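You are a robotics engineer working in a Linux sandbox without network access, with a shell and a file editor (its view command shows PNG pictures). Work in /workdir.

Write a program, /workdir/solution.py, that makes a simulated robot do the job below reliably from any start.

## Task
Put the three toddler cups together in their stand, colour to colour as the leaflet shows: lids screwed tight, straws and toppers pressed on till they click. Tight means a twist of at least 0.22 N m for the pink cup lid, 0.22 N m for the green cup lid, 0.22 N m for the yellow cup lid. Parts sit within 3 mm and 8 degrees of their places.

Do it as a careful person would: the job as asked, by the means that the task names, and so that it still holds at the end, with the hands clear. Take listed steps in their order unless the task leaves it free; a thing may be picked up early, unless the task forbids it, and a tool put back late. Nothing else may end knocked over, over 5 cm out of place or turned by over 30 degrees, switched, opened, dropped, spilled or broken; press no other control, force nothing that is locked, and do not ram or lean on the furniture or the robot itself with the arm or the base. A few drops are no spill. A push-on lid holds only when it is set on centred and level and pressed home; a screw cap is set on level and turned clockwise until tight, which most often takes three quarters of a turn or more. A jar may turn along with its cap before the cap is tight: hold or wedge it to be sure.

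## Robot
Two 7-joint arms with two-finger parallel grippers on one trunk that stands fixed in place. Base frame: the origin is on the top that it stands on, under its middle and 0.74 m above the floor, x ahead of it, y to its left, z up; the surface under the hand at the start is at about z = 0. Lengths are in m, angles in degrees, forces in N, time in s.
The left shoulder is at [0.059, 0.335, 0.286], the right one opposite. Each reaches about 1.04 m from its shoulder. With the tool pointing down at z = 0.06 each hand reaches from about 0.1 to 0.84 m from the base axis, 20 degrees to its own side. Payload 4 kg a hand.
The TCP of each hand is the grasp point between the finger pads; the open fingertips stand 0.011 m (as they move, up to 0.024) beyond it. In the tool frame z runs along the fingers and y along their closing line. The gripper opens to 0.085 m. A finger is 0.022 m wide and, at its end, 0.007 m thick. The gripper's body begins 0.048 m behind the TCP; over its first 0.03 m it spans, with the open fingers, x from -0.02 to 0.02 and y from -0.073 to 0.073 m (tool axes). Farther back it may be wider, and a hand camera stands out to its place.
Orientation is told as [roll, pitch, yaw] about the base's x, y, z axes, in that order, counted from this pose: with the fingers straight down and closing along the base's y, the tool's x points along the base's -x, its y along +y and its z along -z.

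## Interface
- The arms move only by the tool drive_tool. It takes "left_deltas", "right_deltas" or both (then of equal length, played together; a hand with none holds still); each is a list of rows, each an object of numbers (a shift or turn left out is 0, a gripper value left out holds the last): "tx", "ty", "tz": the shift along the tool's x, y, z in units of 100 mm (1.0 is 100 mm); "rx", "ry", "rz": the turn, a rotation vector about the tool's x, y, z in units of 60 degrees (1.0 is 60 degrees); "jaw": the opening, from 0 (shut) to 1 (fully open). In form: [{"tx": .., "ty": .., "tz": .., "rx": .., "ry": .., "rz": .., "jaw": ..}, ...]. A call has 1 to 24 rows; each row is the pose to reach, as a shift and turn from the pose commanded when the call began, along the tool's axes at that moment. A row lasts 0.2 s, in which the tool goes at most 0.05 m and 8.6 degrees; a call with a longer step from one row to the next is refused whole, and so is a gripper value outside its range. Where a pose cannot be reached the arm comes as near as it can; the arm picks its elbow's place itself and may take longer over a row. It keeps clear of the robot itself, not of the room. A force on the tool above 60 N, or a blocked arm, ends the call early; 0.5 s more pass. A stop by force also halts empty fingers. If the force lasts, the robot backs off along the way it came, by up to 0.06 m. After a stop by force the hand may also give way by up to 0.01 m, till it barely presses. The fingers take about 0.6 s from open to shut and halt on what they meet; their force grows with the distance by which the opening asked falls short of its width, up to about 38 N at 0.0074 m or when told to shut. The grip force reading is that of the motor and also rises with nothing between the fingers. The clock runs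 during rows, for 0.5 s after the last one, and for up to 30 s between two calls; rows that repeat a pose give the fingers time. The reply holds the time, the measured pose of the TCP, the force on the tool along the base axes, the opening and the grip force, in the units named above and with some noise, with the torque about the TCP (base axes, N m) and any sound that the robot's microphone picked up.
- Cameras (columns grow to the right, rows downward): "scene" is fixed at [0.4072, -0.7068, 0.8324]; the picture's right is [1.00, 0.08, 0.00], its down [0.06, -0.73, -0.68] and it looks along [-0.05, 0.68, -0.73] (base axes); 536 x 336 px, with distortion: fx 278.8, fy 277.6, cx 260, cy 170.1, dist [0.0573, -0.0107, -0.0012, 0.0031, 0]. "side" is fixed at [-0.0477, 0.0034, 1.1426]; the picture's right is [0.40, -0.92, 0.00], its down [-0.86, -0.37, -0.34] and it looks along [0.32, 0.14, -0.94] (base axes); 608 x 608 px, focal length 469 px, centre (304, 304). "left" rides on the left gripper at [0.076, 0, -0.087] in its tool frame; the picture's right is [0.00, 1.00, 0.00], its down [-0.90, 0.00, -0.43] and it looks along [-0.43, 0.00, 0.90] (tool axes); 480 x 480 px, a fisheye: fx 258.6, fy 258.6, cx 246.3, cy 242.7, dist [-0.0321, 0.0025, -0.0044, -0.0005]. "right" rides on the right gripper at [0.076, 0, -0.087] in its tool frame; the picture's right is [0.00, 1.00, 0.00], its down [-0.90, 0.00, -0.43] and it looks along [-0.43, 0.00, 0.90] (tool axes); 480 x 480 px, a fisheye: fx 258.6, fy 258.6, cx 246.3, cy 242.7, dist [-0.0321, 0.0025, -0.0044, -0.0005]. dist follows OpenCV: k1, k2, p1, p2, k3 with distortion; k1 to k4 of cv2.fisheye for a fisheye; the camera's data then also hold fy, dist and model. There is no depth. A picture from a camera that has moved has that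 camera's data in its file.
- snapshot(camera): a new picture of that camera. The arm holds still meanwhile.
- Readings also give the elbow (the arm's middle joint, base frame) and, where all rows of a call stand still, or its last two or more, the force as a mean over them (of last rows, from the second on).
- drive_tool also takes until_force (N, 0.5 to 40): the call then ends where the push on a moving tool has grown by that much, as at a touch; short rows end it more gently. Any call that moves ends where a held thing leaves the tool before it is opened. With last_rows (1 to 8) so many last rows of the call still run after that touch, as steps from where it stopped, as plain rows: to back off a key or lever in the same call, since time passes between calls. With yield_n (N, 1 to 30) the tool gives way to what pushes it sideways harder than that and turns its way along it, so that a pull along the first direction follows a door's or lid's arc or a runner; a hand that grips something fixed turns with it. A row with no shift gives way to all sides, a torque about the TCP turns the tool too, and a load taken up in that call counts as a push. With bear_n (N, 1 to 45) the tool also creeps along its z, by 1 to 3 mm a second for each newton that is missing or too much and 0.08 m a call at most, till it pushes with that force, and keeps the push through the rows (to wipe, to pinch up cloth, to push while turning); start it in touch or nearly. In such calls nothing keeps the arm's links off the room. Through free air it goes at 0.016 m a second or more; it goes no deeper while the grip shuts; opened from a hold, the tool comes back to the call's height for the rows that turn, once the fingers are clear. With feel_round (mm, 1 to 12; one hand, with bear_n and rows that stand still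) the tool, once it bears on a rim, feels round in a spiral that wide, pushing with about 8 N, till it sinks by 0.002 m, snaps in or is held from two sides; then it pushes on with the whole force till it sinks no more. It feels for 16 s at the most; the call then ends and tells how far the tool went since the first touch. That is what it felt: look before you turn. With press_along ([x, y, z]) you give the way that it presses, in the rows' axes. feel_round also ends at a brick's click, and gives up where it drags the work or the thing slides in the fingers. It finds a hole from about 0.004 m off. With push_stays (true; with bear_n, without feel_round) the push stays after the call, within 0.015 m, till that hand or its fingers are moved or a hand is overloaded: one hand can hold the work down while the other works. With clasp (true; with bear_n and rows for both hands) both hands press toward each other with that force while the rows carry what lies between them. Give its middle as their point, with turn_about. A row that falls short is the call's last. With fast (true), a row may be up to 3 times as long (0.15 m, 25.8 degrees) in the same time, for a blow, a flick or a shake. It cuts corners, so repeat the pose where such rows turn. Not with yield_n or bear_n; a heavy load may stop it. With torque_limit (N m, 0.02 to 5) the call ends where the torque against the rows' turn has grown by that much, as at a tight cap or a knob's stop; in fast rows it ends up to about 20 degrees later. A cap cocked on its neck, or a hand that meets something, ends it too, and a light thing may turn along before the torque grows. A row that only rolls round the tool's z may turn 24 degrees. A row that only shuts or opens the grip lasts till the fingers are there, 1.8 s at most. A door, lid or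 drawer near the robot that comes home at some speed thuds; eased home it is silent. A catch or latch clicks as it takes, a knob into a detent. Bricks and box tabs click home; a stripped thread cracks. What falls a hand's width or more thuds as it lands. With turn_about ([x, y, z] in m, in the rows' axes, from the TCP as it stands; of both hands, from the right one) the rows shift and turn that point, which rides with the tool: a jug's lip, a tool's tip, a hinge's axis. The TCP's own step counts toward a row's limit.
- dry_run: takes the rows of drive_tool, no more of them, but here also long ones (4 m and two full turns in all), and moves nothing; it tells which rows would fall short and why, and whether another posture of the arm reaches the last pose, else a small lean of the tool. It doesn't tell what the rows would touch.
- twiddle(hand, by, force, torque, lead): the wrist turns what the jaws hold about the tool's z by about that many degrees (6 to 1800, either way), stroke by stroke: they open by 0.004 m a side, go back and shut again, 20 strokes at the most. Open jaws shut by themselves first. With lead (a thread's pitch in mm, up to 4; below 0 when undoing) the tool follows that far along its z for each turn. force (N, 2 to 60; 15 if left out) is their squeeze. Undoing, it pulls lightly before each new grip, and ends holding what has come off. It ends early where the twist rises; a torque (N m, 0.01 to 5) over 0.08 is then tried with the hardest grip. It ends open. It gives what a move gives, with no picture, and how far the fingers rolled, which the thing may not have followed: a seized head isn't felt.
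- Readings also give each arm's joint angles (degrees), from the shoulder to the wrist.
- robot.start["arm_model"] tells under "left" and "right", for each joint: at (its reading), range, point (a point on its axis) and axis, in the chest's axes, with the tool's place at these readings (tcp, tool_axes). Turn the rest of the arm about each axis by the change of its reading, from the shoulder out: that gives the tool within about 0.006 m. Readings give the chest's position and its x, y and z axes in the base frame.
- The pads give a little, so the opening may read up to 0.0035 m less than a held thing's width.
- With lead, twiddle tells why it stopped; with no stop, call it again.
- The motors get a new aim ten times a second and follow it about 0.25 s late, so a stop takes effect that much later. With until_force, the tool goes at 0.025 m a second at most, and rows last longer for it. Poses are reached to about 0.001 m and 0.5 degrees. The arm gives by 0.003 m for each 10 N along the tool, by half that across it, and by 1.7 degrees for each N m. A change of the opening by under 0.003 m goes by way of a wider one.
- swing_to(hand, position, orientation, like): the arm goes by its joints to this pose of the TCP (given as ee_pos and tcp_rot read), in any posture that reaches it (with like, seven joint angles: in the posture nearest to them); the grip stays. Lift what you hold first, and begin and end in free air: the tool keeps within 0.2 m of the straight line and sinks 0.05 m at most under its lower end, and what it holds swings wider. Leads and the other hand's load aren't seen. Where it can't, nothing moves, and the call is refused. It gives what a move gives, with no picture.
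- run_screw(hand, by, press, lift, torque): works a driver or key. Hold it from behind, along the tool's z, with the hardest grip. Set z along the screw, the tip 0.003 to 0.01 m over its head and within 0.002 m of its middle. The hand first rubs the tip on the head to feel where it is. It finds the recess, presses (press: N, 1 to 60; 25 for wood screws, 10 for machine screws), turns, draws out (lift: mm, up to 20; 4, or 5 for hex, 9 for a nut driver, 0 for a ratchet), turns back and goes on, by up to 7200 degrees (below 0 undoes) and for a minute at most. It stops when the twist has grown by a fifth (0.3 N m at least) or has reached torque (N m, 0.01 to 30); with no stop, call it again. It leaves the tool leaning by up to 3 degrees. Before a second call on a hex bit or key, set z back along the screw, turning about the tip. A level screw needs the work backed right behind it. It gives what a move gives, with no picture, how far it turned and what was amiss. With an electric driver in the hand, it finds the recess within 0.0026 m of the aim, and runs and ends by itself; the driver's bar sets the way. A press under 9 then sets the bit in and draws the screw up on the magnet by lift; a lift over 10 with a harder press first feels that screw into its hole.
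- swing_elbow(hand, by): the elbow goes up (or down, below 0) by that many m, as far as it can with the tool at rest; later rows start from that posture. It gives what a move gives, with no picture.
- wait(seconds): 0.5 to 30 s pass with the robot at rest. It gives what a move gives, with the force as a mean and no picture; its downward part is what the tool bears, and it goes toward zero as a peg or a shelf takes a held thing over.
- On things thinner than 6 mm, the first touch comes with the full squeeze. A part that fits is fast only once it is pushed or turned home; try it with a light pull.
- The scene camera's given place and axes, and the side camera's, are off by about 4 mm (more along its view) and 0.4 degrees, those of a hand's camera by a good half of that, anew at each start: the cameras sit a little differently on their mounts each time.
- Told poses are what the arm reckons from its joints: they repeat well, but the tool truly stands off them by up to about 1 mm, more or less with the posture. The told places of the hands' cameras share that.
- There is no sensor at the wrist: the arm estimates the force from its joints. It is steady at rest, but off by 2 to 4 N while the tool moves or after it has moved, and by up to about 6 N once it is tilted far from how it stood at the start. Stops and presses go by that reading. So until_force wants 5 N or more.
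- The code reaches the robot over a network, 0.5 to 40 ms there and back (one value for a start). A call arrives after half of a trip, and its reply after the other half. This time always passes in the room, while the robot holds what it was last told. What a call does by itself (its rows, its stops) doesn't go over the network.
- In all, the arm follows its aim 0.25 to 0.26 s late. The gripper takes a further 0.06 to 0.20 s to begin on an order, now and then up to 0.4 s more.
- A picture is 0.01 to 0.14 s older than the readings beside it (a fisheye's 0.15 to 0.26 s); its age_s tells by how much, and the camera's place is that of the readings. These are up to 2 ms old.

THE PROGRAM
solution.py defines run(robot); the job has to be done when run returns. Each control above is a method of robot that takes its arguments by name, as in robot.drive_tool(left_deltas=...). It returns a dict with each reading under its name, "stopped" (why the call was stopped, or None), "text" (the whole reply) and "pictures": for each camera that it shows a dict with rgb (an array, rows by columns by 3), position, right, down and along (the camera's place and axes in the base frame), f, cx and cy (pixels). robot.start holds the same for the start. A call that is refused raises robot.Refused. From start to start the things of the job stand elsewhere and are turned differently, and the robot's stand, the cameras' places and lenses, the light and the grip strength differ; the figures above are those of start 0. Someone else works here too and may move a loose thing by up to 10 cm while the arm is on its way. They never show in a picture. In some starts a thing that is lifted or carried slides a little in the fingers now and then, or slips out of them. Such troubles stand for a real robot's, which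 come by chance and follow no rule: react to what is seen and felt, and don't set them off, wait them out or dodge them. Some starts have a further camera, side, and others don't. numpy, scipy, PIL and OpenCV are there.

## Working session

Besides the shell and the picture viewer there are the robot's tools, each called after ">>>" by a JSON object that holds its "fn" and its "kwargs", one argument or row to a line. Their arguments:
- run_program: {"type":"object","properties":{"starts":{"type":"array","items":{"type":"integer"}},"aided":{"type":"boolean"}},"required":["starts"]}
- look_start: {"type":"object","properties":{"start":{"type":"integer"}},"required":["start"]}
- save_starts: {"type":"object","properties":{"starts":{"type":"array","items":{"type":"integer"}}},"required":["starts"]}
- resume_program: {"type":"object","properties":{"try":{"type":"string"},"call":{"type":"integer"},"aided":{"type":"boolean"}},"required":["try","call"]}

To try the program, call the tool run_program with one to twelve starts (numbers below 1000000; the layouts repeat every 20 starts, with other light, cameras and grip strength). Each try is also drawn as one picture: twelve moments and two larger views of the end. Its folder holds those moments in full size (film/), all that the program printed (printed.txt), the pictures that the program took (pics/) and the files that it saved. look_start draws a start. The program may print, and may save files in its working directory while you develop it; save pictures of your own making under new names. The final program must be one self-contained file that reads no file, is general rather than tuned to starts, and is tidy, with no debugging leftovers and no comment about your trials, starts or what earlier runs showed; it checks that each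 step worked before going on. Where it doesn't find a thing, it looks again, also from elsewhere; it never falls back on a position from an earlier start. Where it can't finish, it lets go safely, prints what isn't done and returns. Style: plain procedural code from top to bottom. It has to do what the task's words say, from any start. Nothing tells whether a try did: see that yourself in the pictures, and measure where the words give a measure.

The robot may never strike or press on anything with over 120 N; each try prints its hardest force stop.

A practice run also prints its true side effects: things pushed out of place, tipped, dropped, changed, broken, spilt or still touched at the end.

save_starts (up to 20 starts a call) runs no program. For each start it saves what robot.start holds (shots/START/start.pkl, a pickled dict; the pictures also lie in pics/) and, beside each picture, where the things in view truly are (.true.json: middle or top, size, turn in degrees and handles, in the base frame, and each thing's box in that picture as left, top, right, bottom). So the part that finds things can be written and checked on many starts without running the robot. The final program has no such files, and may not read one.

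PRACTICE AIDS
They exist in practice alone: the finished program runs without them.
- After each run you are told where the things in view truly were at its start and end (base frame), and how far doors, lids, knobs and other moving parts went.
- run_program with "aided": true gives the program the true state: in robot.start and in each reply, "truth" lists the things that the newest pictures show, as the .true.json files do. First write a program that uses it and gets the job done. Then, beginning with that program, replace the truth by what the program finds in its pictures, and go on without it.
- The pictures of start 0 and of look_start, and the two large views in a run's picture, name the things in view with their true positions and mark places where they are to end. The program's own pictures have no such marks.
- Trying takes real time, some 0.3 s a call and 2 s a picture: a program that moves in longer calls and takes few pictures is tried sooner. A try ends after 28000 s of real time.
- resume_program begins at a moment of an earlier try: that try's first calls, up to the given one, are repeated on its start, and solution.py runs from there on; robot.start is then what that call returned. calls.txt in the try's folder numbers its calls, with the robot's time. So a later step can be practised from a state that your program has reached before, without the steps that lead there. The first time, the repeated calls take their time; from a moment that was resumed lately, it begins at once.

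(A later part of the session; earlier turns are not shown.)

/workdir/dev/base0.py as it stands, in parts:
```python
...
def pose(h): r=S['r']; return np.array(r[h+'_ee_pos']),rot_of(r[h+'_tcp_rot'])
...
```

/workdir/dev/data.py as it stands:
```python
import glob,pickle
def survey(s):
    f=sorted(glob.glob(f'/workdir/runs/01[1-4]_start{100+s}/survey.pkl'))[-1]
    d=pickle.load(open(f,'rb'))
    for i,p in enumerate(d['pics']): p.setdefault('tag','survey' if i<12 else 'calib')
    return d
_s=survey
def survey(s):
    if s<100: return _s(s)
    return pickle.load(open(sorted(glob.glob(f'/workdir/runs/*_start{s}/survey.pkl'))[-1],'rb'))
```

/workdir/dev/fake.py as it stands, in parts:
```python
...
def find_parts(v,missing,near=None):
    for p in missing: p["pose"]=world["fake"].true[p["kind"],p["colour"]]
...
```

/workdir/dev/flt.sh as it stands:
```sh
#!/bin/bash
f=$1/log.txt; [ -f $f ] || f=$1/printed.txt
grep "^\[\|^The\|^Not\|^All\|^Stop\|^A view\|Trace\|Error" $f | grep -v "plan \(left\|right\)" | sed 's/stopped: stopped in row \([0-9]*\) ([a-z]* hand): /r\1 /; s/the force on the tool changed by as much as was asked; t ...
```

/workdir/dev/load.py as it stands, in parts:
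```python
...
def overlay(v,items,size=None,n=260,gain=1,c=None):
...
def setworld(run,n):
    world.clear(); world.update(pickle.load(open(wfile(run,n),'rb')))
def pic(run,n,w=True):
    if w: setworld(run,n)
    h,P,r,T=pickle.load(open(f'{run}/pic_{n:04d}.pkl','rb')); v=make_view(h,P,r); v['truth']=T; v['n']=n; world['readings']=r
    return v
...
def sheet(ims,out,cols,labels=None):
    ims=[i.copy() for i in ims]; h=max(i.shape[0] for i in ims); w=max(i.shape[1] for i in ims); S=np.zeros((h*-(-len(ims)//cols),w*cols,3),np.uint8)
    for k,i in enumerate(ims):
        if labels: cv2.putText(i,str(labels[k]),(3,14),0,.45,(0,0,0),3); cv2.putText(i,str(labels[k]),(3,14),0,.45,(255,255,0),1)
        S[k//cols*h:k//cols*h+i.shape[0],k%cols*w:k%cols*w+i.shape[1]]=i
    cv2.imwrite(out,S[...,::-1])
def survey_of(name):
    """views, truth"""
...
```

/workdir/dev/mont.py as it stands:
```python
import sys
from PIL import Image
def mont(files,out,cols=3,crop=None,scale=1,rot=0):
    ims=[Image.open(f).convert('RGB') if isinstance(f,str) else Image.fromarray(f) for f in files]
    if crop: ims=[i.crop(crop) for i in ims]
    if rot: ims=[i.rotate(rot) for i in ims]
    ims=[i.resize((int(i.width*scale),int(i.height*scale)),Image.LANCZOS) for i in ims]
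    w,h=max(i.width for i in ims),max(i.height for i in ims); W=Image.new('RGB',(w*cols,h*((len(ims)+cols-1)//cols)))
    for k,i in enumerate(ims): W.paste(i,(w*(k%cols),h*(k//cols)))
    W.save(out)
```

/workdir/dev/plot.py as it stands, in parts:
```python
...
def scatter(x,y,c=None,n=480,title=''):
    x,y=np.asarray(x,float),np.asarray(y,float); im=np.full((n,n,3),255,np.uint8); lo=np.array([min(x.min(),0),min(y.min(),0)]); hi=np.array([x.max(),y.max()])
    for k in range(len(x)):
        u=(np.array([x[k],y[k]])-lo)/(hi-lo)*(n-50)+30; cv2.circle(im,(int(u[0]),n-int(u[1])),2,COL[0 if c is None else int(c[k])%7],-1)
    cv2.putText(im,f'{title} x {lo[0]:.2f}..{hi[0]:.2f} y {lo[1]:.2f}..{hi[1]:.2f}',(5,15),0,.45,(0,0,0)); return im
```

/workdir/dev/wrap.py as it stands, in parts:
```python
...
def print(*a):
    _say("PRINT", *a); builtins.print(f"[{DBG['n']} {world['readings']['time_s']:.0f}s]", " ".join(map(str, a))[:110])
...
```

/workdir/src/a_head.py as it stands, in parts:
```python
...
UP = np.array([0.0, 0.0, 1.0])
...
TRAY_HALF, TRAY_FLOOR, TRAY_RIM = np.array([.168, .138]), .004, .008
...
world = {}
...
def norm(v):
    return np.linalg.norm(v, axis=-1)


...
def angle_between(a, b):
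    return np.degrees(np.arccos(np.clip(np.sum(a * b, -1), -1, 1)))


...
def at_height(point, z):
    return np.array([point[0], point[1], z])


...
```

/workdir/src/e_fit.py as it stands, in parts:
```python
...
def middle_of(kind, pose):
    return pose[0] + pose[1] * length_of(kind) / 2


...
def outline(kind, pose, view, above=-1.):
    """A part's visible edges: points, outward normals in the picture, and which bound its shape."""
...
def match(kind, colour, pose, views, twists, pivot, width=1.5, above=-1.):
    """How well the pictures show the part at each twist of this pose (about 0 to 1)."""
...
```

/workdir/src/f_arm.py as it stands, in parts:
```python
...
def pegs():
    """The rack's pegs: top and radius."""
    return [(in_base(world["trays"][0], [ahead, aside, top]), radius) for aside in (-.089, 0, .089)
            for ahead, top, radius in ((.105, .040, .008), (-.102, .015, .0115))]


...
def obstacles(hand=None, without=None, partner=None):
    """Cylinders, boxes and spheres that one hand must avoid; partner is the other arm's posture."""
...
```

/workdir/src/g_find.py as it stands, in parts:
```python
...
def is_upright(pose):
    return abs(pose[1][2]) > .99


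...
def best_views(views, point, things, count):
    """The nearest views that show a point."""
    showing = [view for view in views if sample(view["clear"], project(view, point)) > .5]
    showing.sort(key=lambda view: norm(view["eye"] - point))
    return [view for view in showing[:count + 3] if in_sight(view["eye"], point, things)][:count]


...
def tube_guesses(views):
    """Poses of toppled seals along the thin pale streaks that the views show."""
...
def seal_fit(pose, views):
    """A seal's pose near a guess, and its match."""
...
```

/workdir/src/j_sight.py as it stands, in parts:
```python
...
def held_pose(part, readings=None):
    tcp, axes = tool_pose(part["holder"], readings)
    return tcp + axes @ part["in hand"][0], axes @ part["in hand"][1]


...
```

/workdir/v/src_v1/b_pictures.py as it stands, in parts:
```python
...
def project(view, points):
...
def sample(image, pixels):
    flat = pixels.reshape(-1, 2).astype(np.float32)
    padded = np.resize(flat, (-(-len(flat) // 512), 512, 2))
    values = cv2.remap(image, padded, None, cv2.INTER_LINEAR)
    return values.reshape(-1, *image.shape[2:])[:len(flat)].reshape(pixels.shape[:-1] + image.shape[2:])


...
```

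```bash
cd /workdir; dev/flt.sh runs/018_start17 150 | awk -F'[][ ]' '$2>=275 && $2<=446' | grep -v "stand True\|route\|stand False\|\] seat" | cut -c1-150;  grep "stock" runs/018_start17/log.txt | sed 's/[pgy]\(boot\|cup\|lid\|straw\|topper\):[^ ]* *//g' | cut -c1-140
```

```text
[278 540s] stack yellow cup True score 0.72 [0.3866 0.0202 0.018 ] off ring [-1.1  0.4] err [-0.4  0.2 -1. ] tilt 0.0/0
[278 540s] === FIT pink seal try 1 (array([ 0.2065, -0.3919,  0.0211]), array([0.8488, 0.5003, 0.171 ]))
[283 553s] measure 1 score 0.73 [ 0.2046 -0.3926  0.0191] err [-1.4 -0.6 -0.9] tilt 78.3/78
[287 560s] measure 2 score 0.69 [ 0.2048 -0.3928  0.0199] err [-1.2 -0.8 -0.1] tilt 78.3/78
[296 574s] gripped right 0.0136 25.8 F [-0.4, 1.0, -0.9]
[303 588s] in hand score 0.53 w 0.0136  [0. 0. 0.] 0.0 err [-0.2  0.5 -0.9] tilt 0.2/0
[303 588s] stack pink cup True score 0.85 [0.3903 0.2203 0.018 ] off ring [-0.8  0.5] err [ 0.3  0.3 -1. ] tilt 0.0/0
[307 596s] in hand score 0.67 w 0.0136 CHANGED [24.  -0.6 14.3] 19.5 err [ 2.3 10.5  3.6] tilt 19.7/0
[307 596s] stack pink cup True score 0.85 [0.3903 0.2203 0.018 ] off ring [-0.8  0.5] err [ 0.3  0.3 -1. ] tilt 0.0/0
[309 600s] REFUSED swing_to it found no way there; nothing moved
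[310 600s] REFUSED swing_to it found no way there; nothing moved
[314 609s] in hand score 0.53 w 0.0136  [0. 0. 0.] 0.0 err [ 7.5  7.8 -1. ] tilt 0.0/19
[314 609s] stack pink cup True score 0.53 [0.391  0.2222 0.018 ] off ring [-0.1  2.4] err [ 1.   2.2 -1. ] tilt 0.0/0
[317 616s]    right {'until_force': 8} r18 TOUCH [] pos [0.3911, 0.2223, 0.1688] F [0.2, 1.8, -0.3] 
[317 616s] insert False foot [0.3924 0.2227 0.0562] F [0.2, 1.8, -0.3]
[322 623s] in hand score 0.61 w 0.0136 CHANGED [-61.6   0.2 -64.5] 61.9 err [ -2.3  -2.2 -19.1] tilt 61.8/66
[322 623s] stack pink cup False score 0.29 [0.3911 0.2229 0.018 ] off ring [-0.1  2.4] err [ 6.1  8.9 -6. ] tilt 0.0/12
[322 623s] PRINT pink seal: it sits badly in the fingers
[322 623s] --- SET ASIDE pink seal
[325 628s] in hand score 0.65 w 0.0136  [0. 0. 0.] 0.0 err [ -7.5  -0.5 -17.9] tilt 76.2/81
[330 637s] === FIT green seal try 1 (array([ 0.5147, -0.2573,  0.0156]), array([0.9008, 0.3649, 0.2355]))
[330 637s] --- SURVEY
[371 696s] stock cpu 19 [  0.3891   0.1204 269.266 ] pseal:0.58t8 gseal:0.61t79 yseal:0.58t82 plid:0.93t0 glid:0.90t0 ylid:0.86t0 pstraw:0.75t102 gstr
[377 737s] measure 1 score 0.76 [0.2446 0.1401 0.0136] err [-0.4  0.1 -1.4] tilt 75.4/76
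[380 741s] measure 2 score 0.73 [0.2445 0.1401 0.0139] err [-0.5  0.1 -1.1] tilt 75.4/76
[383 747s]    left {'until_force': 10} r3 TOUCH [] pos [0.3035, 0.1345, 0.0491] F [-0.1, -0.6, 1.2] 
[383 747s] PRINT green seal: the fingers met something
[386 750s] === FIT yellow seal try 1 (array([ 0.5139, -0.2587,  0.0188]), array([0.8948, 0.4214, 0.1473]))
[386 750s] --- SURVEY
[425 808s] stock cpu 18 [  0.3892   0.1202 269.1323] pseal:0.58t3 gseal:0.63t79 yseal:0.58t8 plid:0.92t0 glid:0.89t0 ylid:0.78t0 pstraw:0.77t102 gstra
[430 836s] GONE [('pink seal', None)]
[430 836s] measure 1 score 0.55 [0.3852 0.0184 0.0745] no truth
[434 845s] measure 2 score 0.48 [0.3837 0.0189 0.0747] no truth
[443 857s] gripped right 0.0 19.1 F [0.8, -0.7, 0.4]
[446 861s] PRINT yellow seal: the fingers missed it
[446 861s] === FIT green seal try 2 (array([0.2451, 0.14  , 0.016 ]), array([0.9808, 0.0068, 0.1949]))
[446 861s] --- SURVEY
[59 150s] stock cpu 23 [  0.3889   0.12   269.1319] pseal:0.58t80 gseal:0.51t76 yseal:0.45t80 
[371 696s] stock cpu 19 [  0.3891   0.1204 269.266 ] pseal:0.58t8 gseal:0.61t79 yseal:0.58t82 
[425 808s] stock cpu 18 [  0.3892   0.1202 269.1323] pseal:0.58t3 gseal:0.63t79 yseal:0.58t8 
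[485 918s] stock cpu 7 [  0.3892   0.1202 269.175 ] pseal:0.58t20 gseal:0.63t7 yseal:0.58t2 
[529 1004s] stock cpu 24 [  0.3892   0.1202 269.205 ] pseal:0.34t19 gseal:0.63t79 yseal:0.56t82 
[589 1121s] stock cpu 24 [  0.3892   0.1202 269.2019] pseal:0.34t19 gseal:0.63t79 yseal:0.56t16 
[640 1236s] stock cpu 22 [  0.3891   0.1201 269.122 ] pseal:0.61t79 gseal:0.63t12 yseal:0.56t12 
[724 1423s] stock cpu 22 [  0.3889   0.1204 269.4318] gseal:0.53t79 yseal:0.43t80 
[950 1910s] stock cpu 8 [  0.389    0.1203 269.3049] 
[1268 2440s] stock cpu 5 [  0.3888   0.1207 269.3577] 
[1306 2498s] stock cpu 6 [  0.3888   0.1203 269.2346] pseal:0.61t7 
[1349 2570s] stock cpu 8 [  0.3888   0.1206 269.302 ] pseal:0.61t5 
```

```bash
cd /workdir && export OMP_NUM_THREADS=1 OPENBLAS_NUM_THREADS=1 && cat dev/slips.py | head -30; python3 dev/slips.py runs/018_start{3,5,8,10,11,12,14,17} runs/016_start* 2>&1 | cut -c1-170 | head -70
```

```text
exec(open('dev/load.py').read())
# changes of held parts in the tool frame, from the truth
for run in sys.argv[1:]:
    C=pickle.load(open(run+'/calls.pkl','rb')); prev={}; T=[]; ncar=0; out=[]
    for n,name,a,r in C:
        if 'left_ee_pos' not in r: continue
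        for h in HANDS:
            tcp,ax=tool_pose(h,r)
            if r[h+'_grip_force']<15: prev.pop(h,None); continue
            T=[t for t in r.get('truth') or [] if kind_of(t['name'])[0]]
            if h in prev: T=[t for t in T if t['name']==prev[h][0]]
            t=min(T,key=lambda t:norm(np.array(t['centre'])-tcp),default=None)
            if not t or (h not in prev and norm(np.array(t['centre'])-tcp)>.06): continue
            loc=(np.array(t['centre'])-tcp)@ax
            if h in prev:
                d=loc-prev[h][1]
                if norm(d)>(.004 if 'seal' in t['name'] else .0026) and not ('bear_n' in a) : out.append(f"  {n} {r['time_s']:.0f}s {name[:5]} {h[0]} {t['name']} d {(d*1000).round(0)} tilt {prev[h][2]}->{t['tilt']} z {t['centre'][2]} w {r[h+'_width']} {list(k for k in a if k not in ('hand','position','orientation','like') and 'delt' not in k)} {(r['stopped'] or '')[25:60]}")
            else: ncar+=1
            prev[h]=(t['name'],loc,t['tilt'])
    print(run,ncar,'grips'); print('\n'.join(out))
runs/018_start3 37 grips
  327 644s drive r pink cup lid d [ 11. -13.  48.] tilt 0->0 z 0.023 w 0.0139 ['until_force'] 
  328 658s swing r pink cup lid d [-117. -171.  -16.] tilt 0->0 z 0.023 w 0.0139 [] 
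  329 666s swing r pink cup lid d [-183.  -19.  -98.] tilt 0->0 z 0.023 w 0.0139 [] 
  330 669s swing r pink cup lid d [-45.  53. -26.] tilt 0->0 z 0.023 w 0.0139 [] 
  331 671s swing r pink cup lid d [ 23. -43. -95.] tilt 0->0 z 0.023 w 0.0139 [] 
  334 674s swing r pink cup lid d [-104.   -0.   60.] tilt 0->0 z 0.023 w 0.0139 [] 
  335 676s swing r pink cup lid d [ -1.   1. -81.] tilt 0->0 z 0.023 w 0.0139 [] 
  338 679s drive r pink cup lid d [ 2. -2. -2.] tilt 0->0 z 0.023 w 0.0139 [] 
  340 681s drive r pink cup lid d [ 0.  0. -4.] tilt 0->0 z 0.023 w 0.0139 [] 
  341 685s drive r pink cup lid d [ 78.   2. -45.] tilt 0->0 z 0.023 w 0.0139 ['until_force'] 
  342 686s drive r pink cup lid d [ 1. -2.  2.] tilt 0->0 z 0.023 w 0.0139 [] 
  345 691s drive r pink cup lid d [ 6.  1. -4.] tilt 0->0 z 0.023 w 0.0139 ['until_force'] hand): the force on the tool change
runs/018_start5 37 grips
  76 210s drive l pink cup boot d [ 0. -1.  6.] tilt 0->1 z 0.061 w 0.0576 ['until_force'] 
  113 270s swing l green cup boot d [-0. -0.  4.] tilt 13->3 z 0.076 w 0.0576 [] 
  272 569s swing l pink toddler cup d [2. 0. 3.] tilt 15->1 z 0.113 w 0.0511 [] 
  276 574s swing l pink toddler cup d [3. 0. 2.] tilt 1->0 z 0.108 w 0.0508 [] 
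runs/018_start8 15 grips
  291 595s swing l straw seal d [-0. -4.  2.] tilt 83->34 z 0.209 w 0.0143 [] 
runs/018_start10 36 grips

runs/018_start11 34 grips

runs/018_start12 36 grips
  440 884s drive r green cup lid d [-11. -25.  42.] tilt 0->0 z 0.023 w 0.014 ['until_force'] 
  441 889s swing r green cup lid d [ 212. -232. -182.] tilt 0->0 z 0.023 w 0.014 [] 
  442 892s swing r green cup lid d [152. 255.  26.] tilt 0->0 z 0.023 w 0.014 [] 
  445 895s swing r green cup lid d [-26.   0.  35.] tilt 0->0 z 0.023 w 0.014 [] 
  448 898s drive r green cup lid d [-0.  3. -3.] tilt 0->0 z 0.023 w 0.014 [] 
  449 899s drive r green cup lid d [ 0. -2.  1.] tilt 0->0 z 0.023 w 0.014 [] 
  451 904s drive r green cup lid d [-79.   1. -47.] tilt 0->0 z 0.023 w 0.014 ['until_force'] 
  453 906s drive r green cup lid d [-1. -1. -3.] tilt 0->0 z 0.023 w 0.014 [] 
  454 907s drive r green cup lid d [ 2. -2.  4.] tilt 0->0 z 0.023 w 0.014 [] 
  455 911s drive r green cup lid d [-8. -0. -6.] tilt 0->0 z 0.023 w 0.014 ['until_force'] hand): the force on the tool change
runs/018_start14 39 grips
  646 1270s drive r green cup lid d [-12. -13.  47.] tilt 0->0 z 0.019 w 0.014 ['until_force'] 
  647 1275s swing r green cup lid d [322. 157.   6.] tilt 0->0 z 0.019 w 0.014 [] 
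  648 1276s swing r green cup lid d [-26.   0. -16.] tilt 0->0 z 0.019 w 0.014 [] 
  651 1279s swing r green cup lid d [-26.   1.  33.] tilt 0->0 z 0.019 w 0.014 [] 
  654 1286s drive r green cup lid d [-79.  -0. -46.] tilt 0->0 z 0.019 w 0.014 ['until_force'] 
  658 1292s drive r green cup lid d [-6. -0. -5.] tilt 0->0 z 0.019 w 0.014 ['until_force'] hand): the force on the tool change
runs/018_start17 44 grips
  1632 3063s swing l green drinking straw d [ 1.  1. 30.] tilt 0->0 z 0.155 w 0.008 [] 
  1633 3064s swing l green drinking straw d [-53.  -1. -21.] tilt 0->0 z 0.155 w 0.008 [] 
  1639 3070s drive l green drinking straw d [  1.   1. -10.] tilt 0->0 z 0.155 w 0.008 ['until_force'] 
  1643 3076s drive l green drinking straw d [ -0.   0. -13.] tilt 0->0 z 0.155 w 0.008 ['until_force'] and): the force on the tool changed
runs/016_start0 61 grips
  325 535s drive l pink drinking straw d [-13.  13.  46.] tilt 0->0 z 0.026 w 0.0135 ['until_force'] 
  326 539s swing l pink drinking straw d [ 445. -288.  158.] tilt 0->0 z 0.026 w 0.0135 [] 
  327 541s swing l pink drinking straw d [  37.  -93. -465.] tilt 0->0 z 0.026 w 0.0135 [] 
  328 542s swing l pink drinking straw d [-26.  -0. -14.] tilt 0->0 z 0.026 w 0.0135 [] 
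  331 544s swing l pink drinking straw d [-28.  -1.  35.] tilt 0->0 z 0.026 w 0.0135 [] 
  334 546s drive l pink drinking straw d [ 2.  5. -2.] tilt 0->0 z 0.026 w 0.0135 [] 
  335 547s drive l pink drinking straw d [-2. -4.  2.] tilt 0->0 z 0.026 w 0.0135 [] 
  337 552s drive l pink drinking straw d [-78.  -2. -43.] tilt 0->0 z 0.026 w 0.0135 ['until_force'] 
  338 552s drive l pink drinking straw d [-2.  2. -4.] tilt 0->0 z 0.026 w 0.0135 [] 
  340 554s drive l pink drinking straw d [ 1.  2. -1.] tilt 0->0 z 0.026 w 0.0135 [] 
  341 557s drive l pink drinking straw d [-6.  1. -6.] tilt 0->0 z 0.026 w 0.0135 ['until_force'] and): the force on the tool changed
runs/016_start2 22 grips

runs/016_start4 63 grips

runs/016_start7 60 grips
```

```bash
cd /workdir && export OMP_NUM_THREADS=1 OPENBLAS_NUM_THREADS=1 && cat > /tmp/a.py <<'E'
exec(open('dev/load.py').read())
ims=[];lab=[]
for name in (8,'runs/018_start8'):
    V,T=survey_of(name); things=obstacles()
    g=(at_height(pegs()[2][0],TRAY_FLOOR),UP); print(g,[ (t['centre'],t['tilt']) for t in T if 'seal' in t['name']])
    B=best_views(V,middle_of('seal',g),things,6); pose,s=seal_fit(g,B); print(len(B),s,pose)
    for v in B[:5]:
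        ims.append(overlay(v,[('seal',pose)],.16,220)); lab.append(f"{match('seal',None,pose,[v],np.zeros((1,6)),pose[0])[0]:.2f}")
    while len(ims)%5: ims.append(ims[-1]*0); lab.append('')
setworld('runs/018_start17',303)
run='runs/018_start17'
for n in (303,307,314,322):
    v=pic(run,n); p=[p for p in world['parts'] if p['holder']][0]; ims.append(overlay(v,[('seal',held_pose(p))],.16,220)); lab.append(n)
sheet(ims,'v/a.png',5,lab)
E
python3 /tmp/a.py
```

```text
(array([ 0.408, -0.214,  0.004]), array([0., 0., 1.])) [([0.482, -0.222, 0.019], 83), ([0.413, -0.215, 0.053], 0), ([0.173, -0.209, 0.019], 76)]
6 0.28629577141363455 (array([ 0.4079, -0.2095,  0.0039]), array([ 0.0176, -0.0562,  0.9983]))
(array([ 0.412, -0.214,  0.004]), array([0., 0., 1.])) [([0.482, -0.222, 0.019], 83), ([0.413, -0.215, 0.053], 0), ([0.173, -0.209, 0.019], 76)]
6 0.30159110970977193 (array([ 0.4129, -0.2101,  0.0029]), array([ 0.0023, -0.0289,  0.9996]))
```

View /workdir/v/a.png

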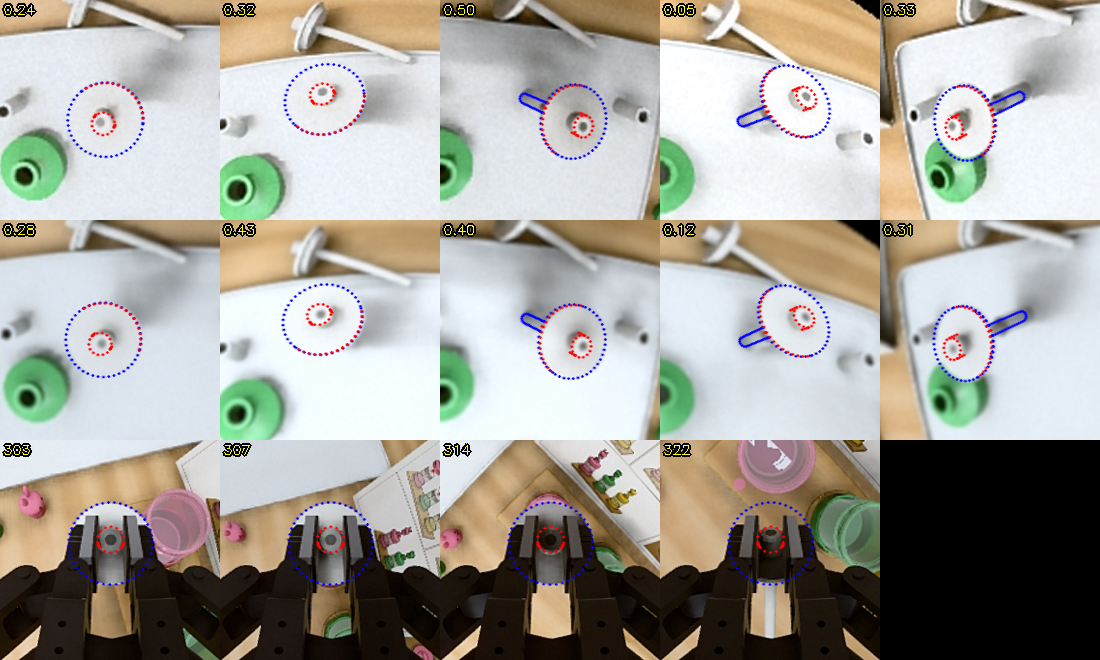

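```bash
cd /workdir && export OMP_NUM_THREADS=1 OPENBLAS_NUM_THREADS=1 && cat > dev/y1.py <<'E'
"""collect seal candidates of all surveys"""
exec(open('dev/load.py').read())
names=list(range(20))+sorted(glob.glob('runs/016_start*'))+[f'runs/018_start{s}' for s in (3,5,8,10,11,12,14,17)]
out=[]
for name in names[int(sys.argv[1])::2]:
    V,T=survey_of(name); world['doubted']=[]; find_parts(V,[p for p in world['parts'] if p['kind']!='seal']); things=obstacles()
    T=[t for t in T if 'seal' in t['name']]; R=[]; t0=time.process_time()
    for k,g in enumerate(tube_guesses(V)+[(at_height(top, TRAY_FLOOR), UP) for top, _ in pegs()]):
        pose,s=seal_fit(g,best_views(V,middle_of('seal',g),things,6)); m=middle_of('seal',pose)
        d=[norm(m-t['centre']) for t in T]; R.append((s,min(d),int(np.argmin(d)),pose,k))
    out.append((name,R,[(p['kind'],p['colour'],p['pose']) for p in world['parts']],T))
    best=[max([r[0] for r in R if r[2]==i and r[1]<.007],default=0) for i in range(len(T))]
    print(str(name)[-11:],np.round(best,2),'false',np.round(sorted([r[0] for r in R if r[1]>.04 and not is_upright(r[3])])[-2:],2),'pegs',np.round(max([r[0] for r in R[-6:] if r[1]>.04]),2),f'{time.process_time()-t0:.0f}s',flush=True)
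pickle.dump(out,open(f'v/cand{sys.argv[1]}.pkl','wb'))
E
(python3 dev/y1.py 0 > /tmp/0.txt 2>&1 & python3 dev/y1.py 1 > /tmp/1.txt 2>&1; wait); cat /tmp/0.txt /tmp/1.txt
```

```text
0 [0.59 0.45 0.69] false [0.32 0.34] pegs 0.12 12s
2 [0.49 0.47 0.6 ] false [0.16 0.2 ] pegs 0.17 12s
4 [0.6  0.48 0.5 ] false [0.26 0.31] pegs 0.13 12s
6 [0.37 0.57 0.  ] false [0.26 0.27] pegs 0.1 11s
8 [0.55 0.29 0.44] false [0.23 0.26] pegs 0.1 11s
10 [0.52 0.46 0.5 ] false [0.25 0.42] pegs 0.12 11s
12 [0.56 0.53 0.44] false [0.31 0.32] pegs 0.13 10s
14 [0.26 0.64 0.33] false [0.36 0.36] pegs 0.14 11s
16 [0.43 0.68 0.  ] false [0.32 0.4 ] pegs 0.13 12s
18 [0.57 0.56 0.52] false [0.3 0.3] pegs 0.15 11s
/016_start0 [0.59 0.48 0.67] false [0.33 0.34] pegs 0.09 13s
/016_start4 [0.6  0.51 0.51] false [0.27 0.28] pegs 0.12 12s
/018_start3 [0.6  0.43 0.51] false [0.21 0.32] pegs 0.21 10s
/018_start8 [0.51 0.29 0.41] false [0.25 0.29] pegs 0.11 10s
018_start11 [0.57 0.51 0.51] false [0.25 0.32] pegs 0.12 11s
018_start14 [0.33 0.65 0.49] false [0.23 0.35] pegs 0.1 11s
1 [0.54 0.52 0.57] false [0.23 0.26] pegs 0.15 14s
3 [0.63 0.39 0.48] false [0.2 0.2] pegs 0.15 13s
5 [0.5  0.45 0.63] false [0.24 0.26] pegs 0.23 12s
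7 [0.68 0.42 0.47] false [0.25 0.29] pegs 0.09 12s
9 [0.47 0.49 0.6 ] false [0.29 0.33] pegs 0.11 12s
11 [0.54 0.48 0.5 ] false [0.31 0.36] pegs 0.12 11s
13 [0.46 0.63 0.5 ] false [0.25 0.28] pegs 0.2 10s
15 [0.5  0.5  0.51] false [0.26 0.28] pegs 0.17 10s
17 [0.46 0.54 0.39] false [0.21 0.21] pegs 0.14 11s
19 [0.37 0.68 0.53] false [0.26 0.27] pegs 0.21 12s
/016_start2 [0.49 0.47 0.59] false [0.23 0.25] pegs 0.17 12s
/016_start7 [0.7  0.44 0.51] false [0.31 0.36] pegs 0.08 11s
/018_start5 [0.59 0.45 0.6 ] false [0.22 0.34] pegs 0.14 9s
018_start10 [0.59 0.46 0.49] false [0.27 0.28] pegs 0.13 10s
018_start12 [0.56 0.57 0.45] false [0.28 0.31] pegs 0.15 10s
018_start17 [0.53 0.58 0.44] false [0.22 0.22] pegs 0.15 10s
```

```bash
cd /workdir && export OMP_NUM_THREADS=1 OPENBLAS_NUM_THREADS=1 && cat > dev/y2.py <<'E'
exec(open('dev/load.py').read())
C={c[0]:c for k in (0,1) for c in pickle.load(open(f'v/cand{k}.pkl','rb'))}
ims=[];lab=[]
for name in (6,16,14,10,11,'runs/016_start7',0,9):
    V,T=survey_of(name); _,R,P,T=C[name]; things=obstacles()
    for i,t in enumerate(T):
        r=max([r for r in R if r[2]==i and r[1]<.007],key=lambda r:r[0],default=None)
        if r is None or r[0]<.38:
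            r=r or min([r for r in R if r[2]==i],key=lambda r:r[1])
            for v in best_views(V,np.array(t['centre']),things,2): ims.append(overlay(v,[('seal',r[3])],.15,200,c=np.array(t['centre']))); lab.append(f'{str(name)[-6:]} T {r[0]:.2f} d{r[1]*1000:.0f}')
    r=max([r for r in R if r[1]>.04],key=lambda r:r[0])
    for v in best_views(V,middle_of('seal',r[3]),things,2): ims.append(overlay(v,[('seal',r[3])],.15,200)); lab.append(f'{str(name)[-6:]} F {r[0]:.2f}')
sheet(ims,'v/a.png',6,lab)
E
python3 dev/y2.py
```

```text
(no output)
```

View /workdir/v/a.png

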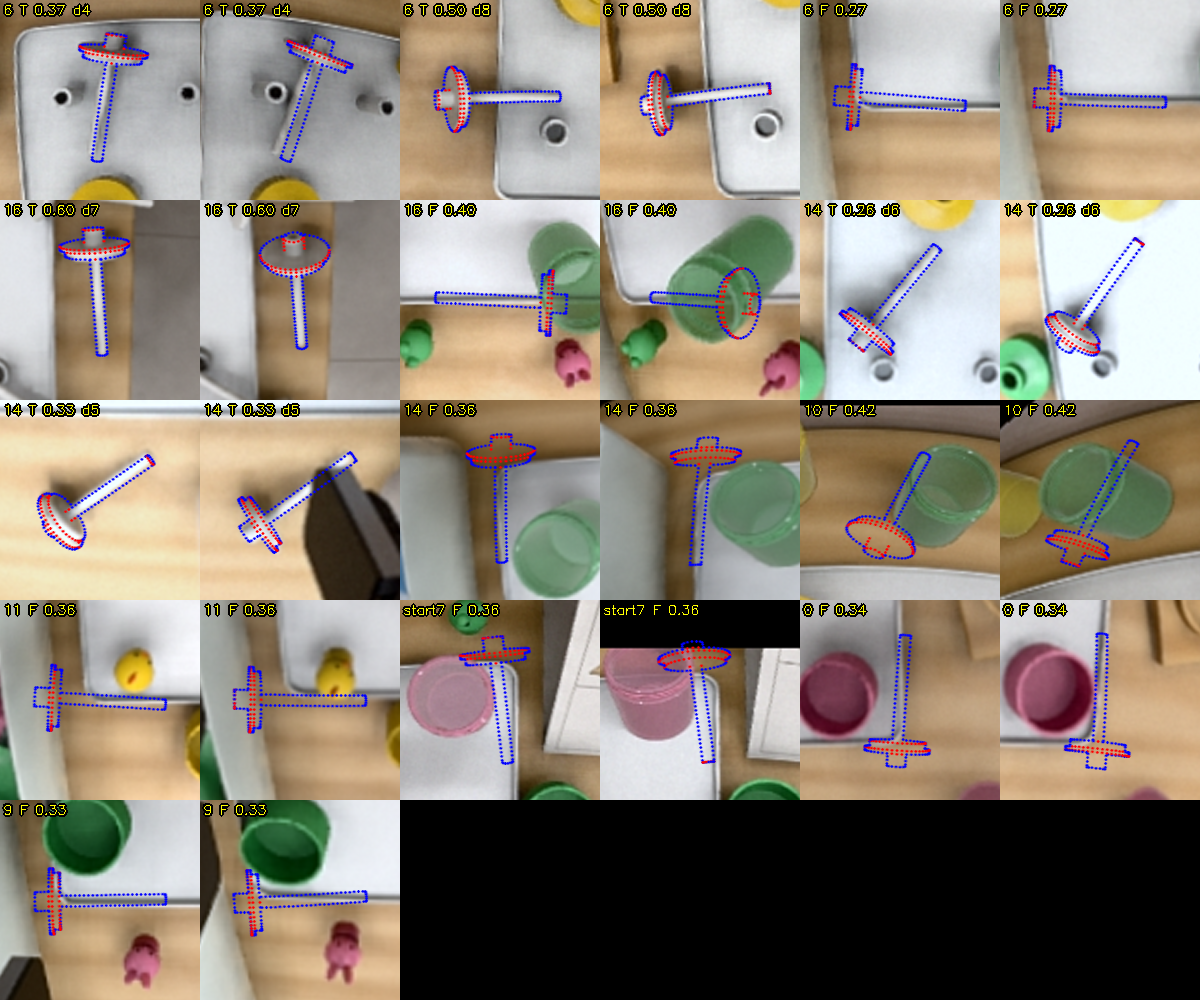

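```bash
cd /workdir && export OMP_NUM_THREADS=1 OPENBLAS_NUM_THREADS=1 && cat > dev/y3.py <<'E'
exec(open('dev/load.py').read())
out=[]
for name,R,P,T in pickle.load(open(f'v/cand{sys.argv[1]}.pkl','rb')):
    V,_=survey_of(name)
    for p,q in zip(world['parts'],P): p['pose']=q[2]
    things=obstacles()
    for s,d,i,pose,k in R:
        if s<.16 or .009<d<.04: continue
        F=[]
        for v in best_views(V,middle_of('seal',pose),things,6):
            pts,nm,b=outline('seal',pose,v); px=project(v,pts); seen=sample(v['clear'],px)>.5
            if seen.sum()<8: continue
            tube=(pts-pose[0])@pose[1]<.079; pale=sample(v['pale'],px-1.5*nm); wood=sample(v['wood'],px-1.5*nm)
            e=(sample(v['edges'],px)*np.c_[nm[:,0]**2-nm[:,1]**2,2*nm[:,0]*nm[:,1]]).sum(-1)
            f=lambda a,m: a[m&seen].mean() if (m&seen).sum()>4 else np.nan
            F.append([f(e,tube),f(e,~tube),f(pale,tube),f(pale,~tube),f(wood,~tube)])
        out.append((str(name)[-7:],s,d<.009,i,float(angle_between(pose[1],UP)),np.nanmean(F,0)))
pickle.dump(out,open(f'/tmp/f{sys.argv[1]}.pkl','wb'))
E
(python3 dev/y3.py 0 2>/dev/null & python3 dev/y3.py 1 2>/dev/null; wait); cat > /tmp/b.py <<'E'
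exec(open('dev/load.py').read()); from plot import scatter
O=[o for k in (0,1) for o in pickle.load(open(f'/tmp/f{k}.pkl','rb'))]
best={}
for o in O:
    if o[2] and o[1]>best.get((o[0],o[3]),(0,0))[1]: best[o[0],o[3]]=o
O=[o for o in O if not o[2]]+list(best.values())
s=np.array([o[1] for o in O]); t=np.array([o[2] for o in O]); F=np.nan_to_num(np.array([o[5] for o in O]))
sheet([scatter(s,F[:,3],t,title='s/headpale'),scatter(s,F[:,2],t,title='s/tubepale'),scatter(F[:,0],F[:,1],t+2*(F[:,3]<.6)*(~t),title='etube/ehead')],'v/a.png',3)
E
python3 /tmp/b.py
```

```text
Traceback (most recent call last):
  File "/tmp/b.py", line 7, in <module>
    s=np.array([o[1] for o in O]); t=np.array([o[2] for o in O]); F=np.nan_to_num(np.array([o[5] for o in O]))
                                                                                  ~~~~~~~~^^^^^^^^^^^^^^^^^^^
ValueError: setting an array element with a sequence. The requested array has an inhomogeneous shape after 1 dimensions. The detected shape was (436,) + inhomogeneous part.
```

View /workdir/v/a.png

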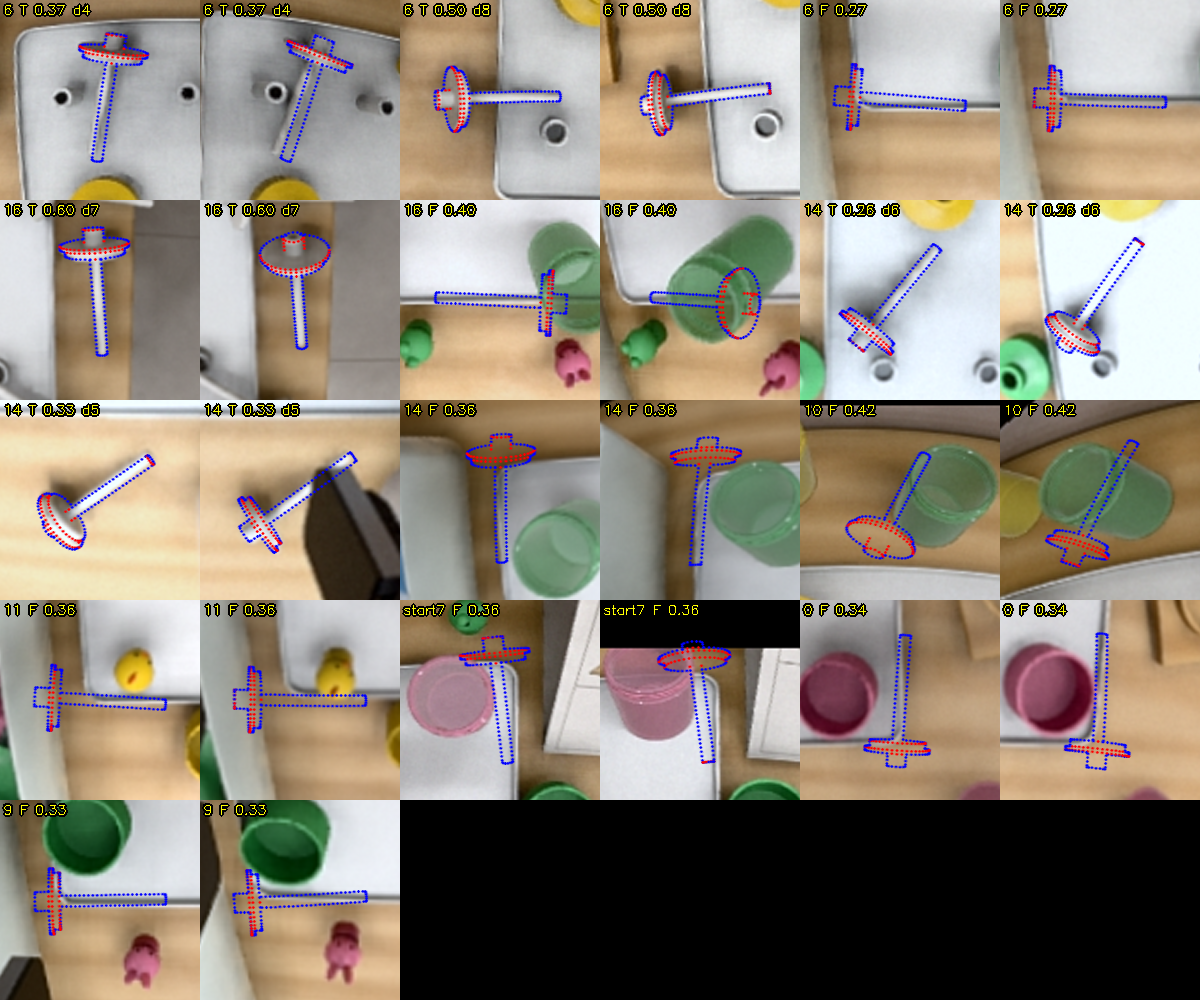

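```bash
cd /workdir && export OMP_NUM_THREADS=1 OPENBLAS_NUM_THREADS=1 && sed -i 's/^best={}/O=[o for o in O if np.ndim(o[5])]; best={}/' /tmp/b.py && python3 /tmp/b.py && cp v/a.png v/b.png
```

```text
(no output)
```

View /workdir/v/b.png

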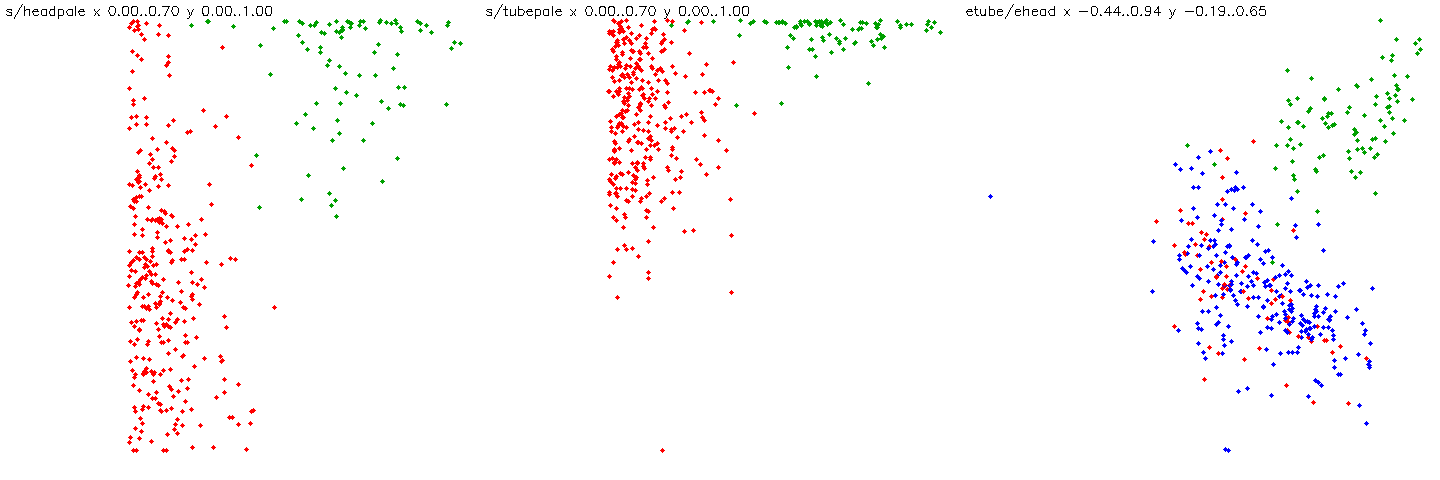

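```bash
cd /workdir && f(){ dev/flt.sh runs/018_start$1 150 | awk -F'[][ ]' -v a=$2 -v b=$3 '$2>=a && $2<=b' | grep -v "route\|\] seat" | sed 's/[pgy]\(boot\|cup\|lid\|straw\|topper\):[^ ]* *//g' | cut -c1-135; }; echo 11; f 11 312 440 | grep -v "stand "; echo 12; f 12 357 378 | grep -v "stand "; echo 14; f 14 58 81; echo 5;  f 5 150 171; f 5 325 366 | grep -v "stand "; f 5 526 545; echo 3; f 3 788 797
```

```text
11
[315 628s] measure 1 score 0.71 [ 0.5146 -0.2738  0.0178] err [ 1.6  1.2 -1.2] tilt 78.4/76
[318 632s] GONE [('green seal', array([ 0.4884, -0.1308,  0.0199]))]
[324 655s] GONE [('green seal', array([ 0.5135, -0.2775,  0.019 ]))]
[329 677s] measure 1 score 0.74 [ 0.5147 -0.275   0.0176] err [ 1.7  0.  -1.4] tilt 76.0/76
[332 681s] GONE [('green seal', array([ 0.4731, -0.2075,  0.0236]))]
[336 693s] GONE [('green seal', array([ 0.5194, -0.18  ,  0.0236]))]
[336 693s] plan NONE cpu 2.2
[336 693s] --- INSPECT green seal
[352 737s] measure 1 score 0.03 [ 0.4361 -0.3217  0.021 ] no truth
[355 742s] measure 1 score 0.03 [ 0.435  -0.3213  0.021 ] no truth
[358 747s] measure 1 score 0.11 [ 0.435  -0.3214  0.021 ] no truth
[360 749s] measure 1 score 0.12 [ 0.4343 -0.3213  0.0209] no truth
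[363 752s] measure 1 score 0.13 [ 0.4355 -0.3221  0.0209] no truth
[365 756s] measure 1 score 0.13 [ 0.4365 -0.3227  0.0209] no truth
[368 761s] measure 1 score 0.13 [ 0.4363 -0.3228  0.0209] no truth
[370 764s] measure 1 score 0.14 [ 0.4369 -0.3234  0.0208] no truth
[370 764s] PRINT green seal: its place stays unsure
[370 764s] === FIT yellow seal try 1 (array([ 0.2907, -0.2257,  0.0173]), array([-0.9503,  0.1608,  0.2667]))
[370 764s] --- SURVEY
[410 823s] stock cpu 15 [  0.3357   0.0484 280.5196] gseal:0.50t75 yseal:0.50t8 ystraw
[414 854s] measure 1 score 0.58 [ 0.3567 -0.0516  0.0747] no truth
[417 857s] measure 2 score 0.55 [ 0.3525 -0.0499  0.0743] no truth
[420 862s] measure 2 score 0.25 [ 0.3515 -0.0508  0.0735] no truth
[426 881s] GONE [('yellow seal', None)]
[426 881s] PRINT yellow seal: it can't be found or reached
[426 881s] === FIT green seal try 2 (array([ 0.2913, -0.2245,  0.018 ]), array([-0.9566,  0.1424,  0.2541]))
[426 881s] --- SURVEY
12
[358 722s] measure 1 score 0.69 [ 0.1323 -0.5527  0.0156] err [-0.7 -0.7  0.6] tilt 75.8/76
[361 726s] measure 2 score 0.82 [ 0.1323 -0.5526  0.0153] err [-0.7 -0.6  0.3] tilt 75.9/76
[364 730s] measure 2 score 0.84 [ 0.1323 -0.5508  0.0144] err [-0.7  1.2 -0.6] tilt 76.4/76
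[372 742s] gripped right 0.0137 27.7 F [-0.6, -1.3, 3.3]
[378 757s] in hand score 0.84 w 0.0137 CHANGED [19.8 -0.2  2.5] 12.6 err [-5.   5.7  5. ] tilt 12.6/0
[378 757s] stack yellow cup True score 0.75 [ 0.2788 -0.1499  0.018 ] off ring [-1.2 -0.1] err [ 0.8  0.1 -1. ] tilt 0.0/0
[378 757s] PRINT yellow seal: it sits badly in the fingers
[378 757s] --- SET ASIDE yellow seal
14
[60 119s] calibrate left [-0.1072 -0.1028  2.2142 -1.8815 -3.5416 -0.4784] [  0.2787   0.1509 270.1261]
[60 119s] stand True [  0.2787   0.1509 270.1478]
[60 119s] stock cpu 27 [  0.2787   0.1509 270.1478] pseal:0.65t73 gseal:0.4
[60 119s] === FIT pink boot try 1 (array([0.1113, 0.5834, 0.0168]), array([0., 0., 1.]))
[64 158s] measure 1 score 0.96 [0.1111 0.5825 0.0168] err [-0.9 -0.5 -0.2] tilt 0.0/0
[67 164s] measure 2 score 0.91 [0.1112 0.5826 0.0168] err [-0.8 -0.4 -0.2] tilt 0.0/0
[73 177s] gripped left 0.058 30.5 F [-0.4, -0.1, 0.5]
[78 191s] in hand score 0.92 w 0.0580  [0. 0. 0.] 0.0 err [-0.1  0.   0. ] tilt 0.1/0
[78 191s] stand False [  0.2787   0.1509 270.1478]
[81 196s] in hand score 0.93 w 0.0580  [0. 0. 0.] 0.0 err [-0.5  0.3 -0.7] tilt 0.1/0
[81 196s] stand False [  0.2787   0.1509 270.1478]
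[81 196s] PRINT pink boot: its seat isn't where it was
[81 196s] --- SET ASIDE pink boot
5
[154 336s] measure 1 score 0.91 [0.1511 0.1369 0.0168] err [ 0.1 -0.1 -0.2] tilt 0.0/0
[157 340s] measure 2 score 0.92 [0.1511 0.137  0.0168] err [ 0.1 -0.  -0.2] tilt 0.0/0
[163 349s] gripped right 0.0583 24.6 F [-0.5, -0.3, -0.5]
[168 358s] in hand score 0.91 w 0.0583  [0. 0. 0.] 0.0 err [-0.  -0.3 -0.2] tilt 0.1/0
[168 358s] stand False [  0.279   -0.0498 270.6652]
[171 361s] in hand score 0.91 w 0.0583  [0. 0. 0.] 0.0 err [-0.  -0.8 -0.5] tilt 0.2/0
[171 361s] stand False [  0.279   -0.0498 270.6652]
[171 361s] PRINT yellow boot: its seat isn't where it was
[171 361s] --- SET ASIDE yellow boot
[325 682s]    left {'bear_n': 7, 'feel_round': 3} stopped: None [] pos [0.2835, -0.058, 0.1257] F [-0.1, -0.7, 6.1] 4, -0.33, 0.0] righ
[326 684s]    left {'until_force': 10} r6 TOUCH [] pos [0.284, -0.0572, 0.1259] F [-0.5, 0.8, 0.8] 
[326 684s] insert False foot [ 0.28   -0.0501  0.0444] F [-0.5, 0.8, 0.8]
[331 690s] in hand score 0.69 w 0.0515  [0. 0. 0.] 0.0 err [-3.7  6.  -4.2] tilt 0.1/3
[331 690s] stack green boot True score 0.93 [ 0.2777 -0.05    0.014 ] off ring [-0.7 -0. ] err [-1.3 -0.  -1.2] tilt 0.0/0
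[335 697s] in hand score 0.74 w 0.0515  [0. 0. 0.] 0.0 err [-3.2  5.6 -4.6] tilt 0.2/3
[335 697s] stack green boot True score 0.86 [ 0.2778 -0.0501  0.014 ] off ring [-0.6 -0.1] err [-1.2 -0.1 -1.2] tilt 0.0/0
[343 709s]    left {'until_force': 7} r13 TOUCH [] pos [0.2822, -0.0575, 0.1259] F [-0.4, 1.5, 1.7] 
[344 726s]    left {'bear_n': 7, 'feel_round': 3} stopped: None [] pos [0.2821, -0.0589, 0.1246] F [-0.4, 4.6, 7.2]  -0.21, 0.16] right
[345 728s]    left {'until_force': 8} r6 TOUCH [] pos [0.283, -0.0592, 0.125] F [-1.8, 2.0, 2.2] 
[346 730s]    left {'until_force': 10} r7 TOUCH [] pos [0.2831, -0.0595, 0.125] F [-1.0, 1.7, 2.2] 
[346 730s] insert False foot [ 0.279  -0.0521  0.0435] F [-1.0, 1.7, 2.2]
[351 736s] in hand score 0.68 w 0.0511  [0. 0. 0.] 0.0 err [-3.2  6.3 -5.5] tilt 0.3/3
[351 736s] stack green boot True score 0.90 [ 0.2776 -0.0506  0.014 ] off ring [-0.7 -0.5] err [-1.4  0.4 -1.2] tilt 0.0/0
[355 743s] in hand score 0.79 w 0.0511  [0. 0. 0.] 0.0 err [-3.5  6.2 -4.6] tilt 0.1/3
[355 743s] stack green boot True score 0.83 [ 0.2777 -0.0507  0.014 ] off ring [-0.7 -0.6] err [-1.3  0.3 -1.2] tilt 0.0/0
[363 754s]    left {'until_force': 7} r13 TOUCH [] pos [0.282, -0.0577, 0.1248] F [-1.6, 1.8, 2.2] 
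[364 756s]    left {'until_force': 8} r6 TOUCH [] pos [0.282, -0.0578, 0.1248] F [-0.7, 1.7, 2.6] 
[365 758s]    left {'until_force': 10} r8 TOUCH [] pos [0.2817, -0.0576, 0.1248] F [-0.1, 2.8, 1.3] 
[365 758s] insert False foot [ 0.2779 -0.0504  0.0433] F [-0.1, 2.8, 1.3]
[366 759s] PRINT green cup: it won't go in
[366 759s] --- SET ASIDE green cup
[526 1068s] stack pink seal True score 0.56 [0.2818 0.0484 0.029 ] off ring [ 2.3 -1.4] err [ 1.8 -1.6 -0.8] tilt 0.0/0
[526 1068s] === FIT green seal try 1 (array([ 0.1937, -0.5806,  0.0174]), array([0.3213, 0.8851, 0.3367]))
[526 1068s] plan NONE cpu 1.8
[526 1068s] --- INSPECT green seal
[542 1103s] PRINT green seal: it can't be found or reached
[542 1103s] === FIT yellow seal try 1 (array([ 0.2753, -0.537 ,  0.021 ]), array([-0.8327,  0.5223,  0.184 ]))
[542 1103s] --- SURVEY
3
[792 1521s] gripped left 0.008 39.4 F [0.4, -2.7, 2.5]
[797 1530s] in hand score 0.13 w 0.0080  [0. 0. 0.] 0.0 err [-0.1 -0.9  0. ] tilt 0.1/0
[797 1530s] PRINT green straw: it can't be made out in the fingers
[797 1530s] --- SET ASIDE green straw
```

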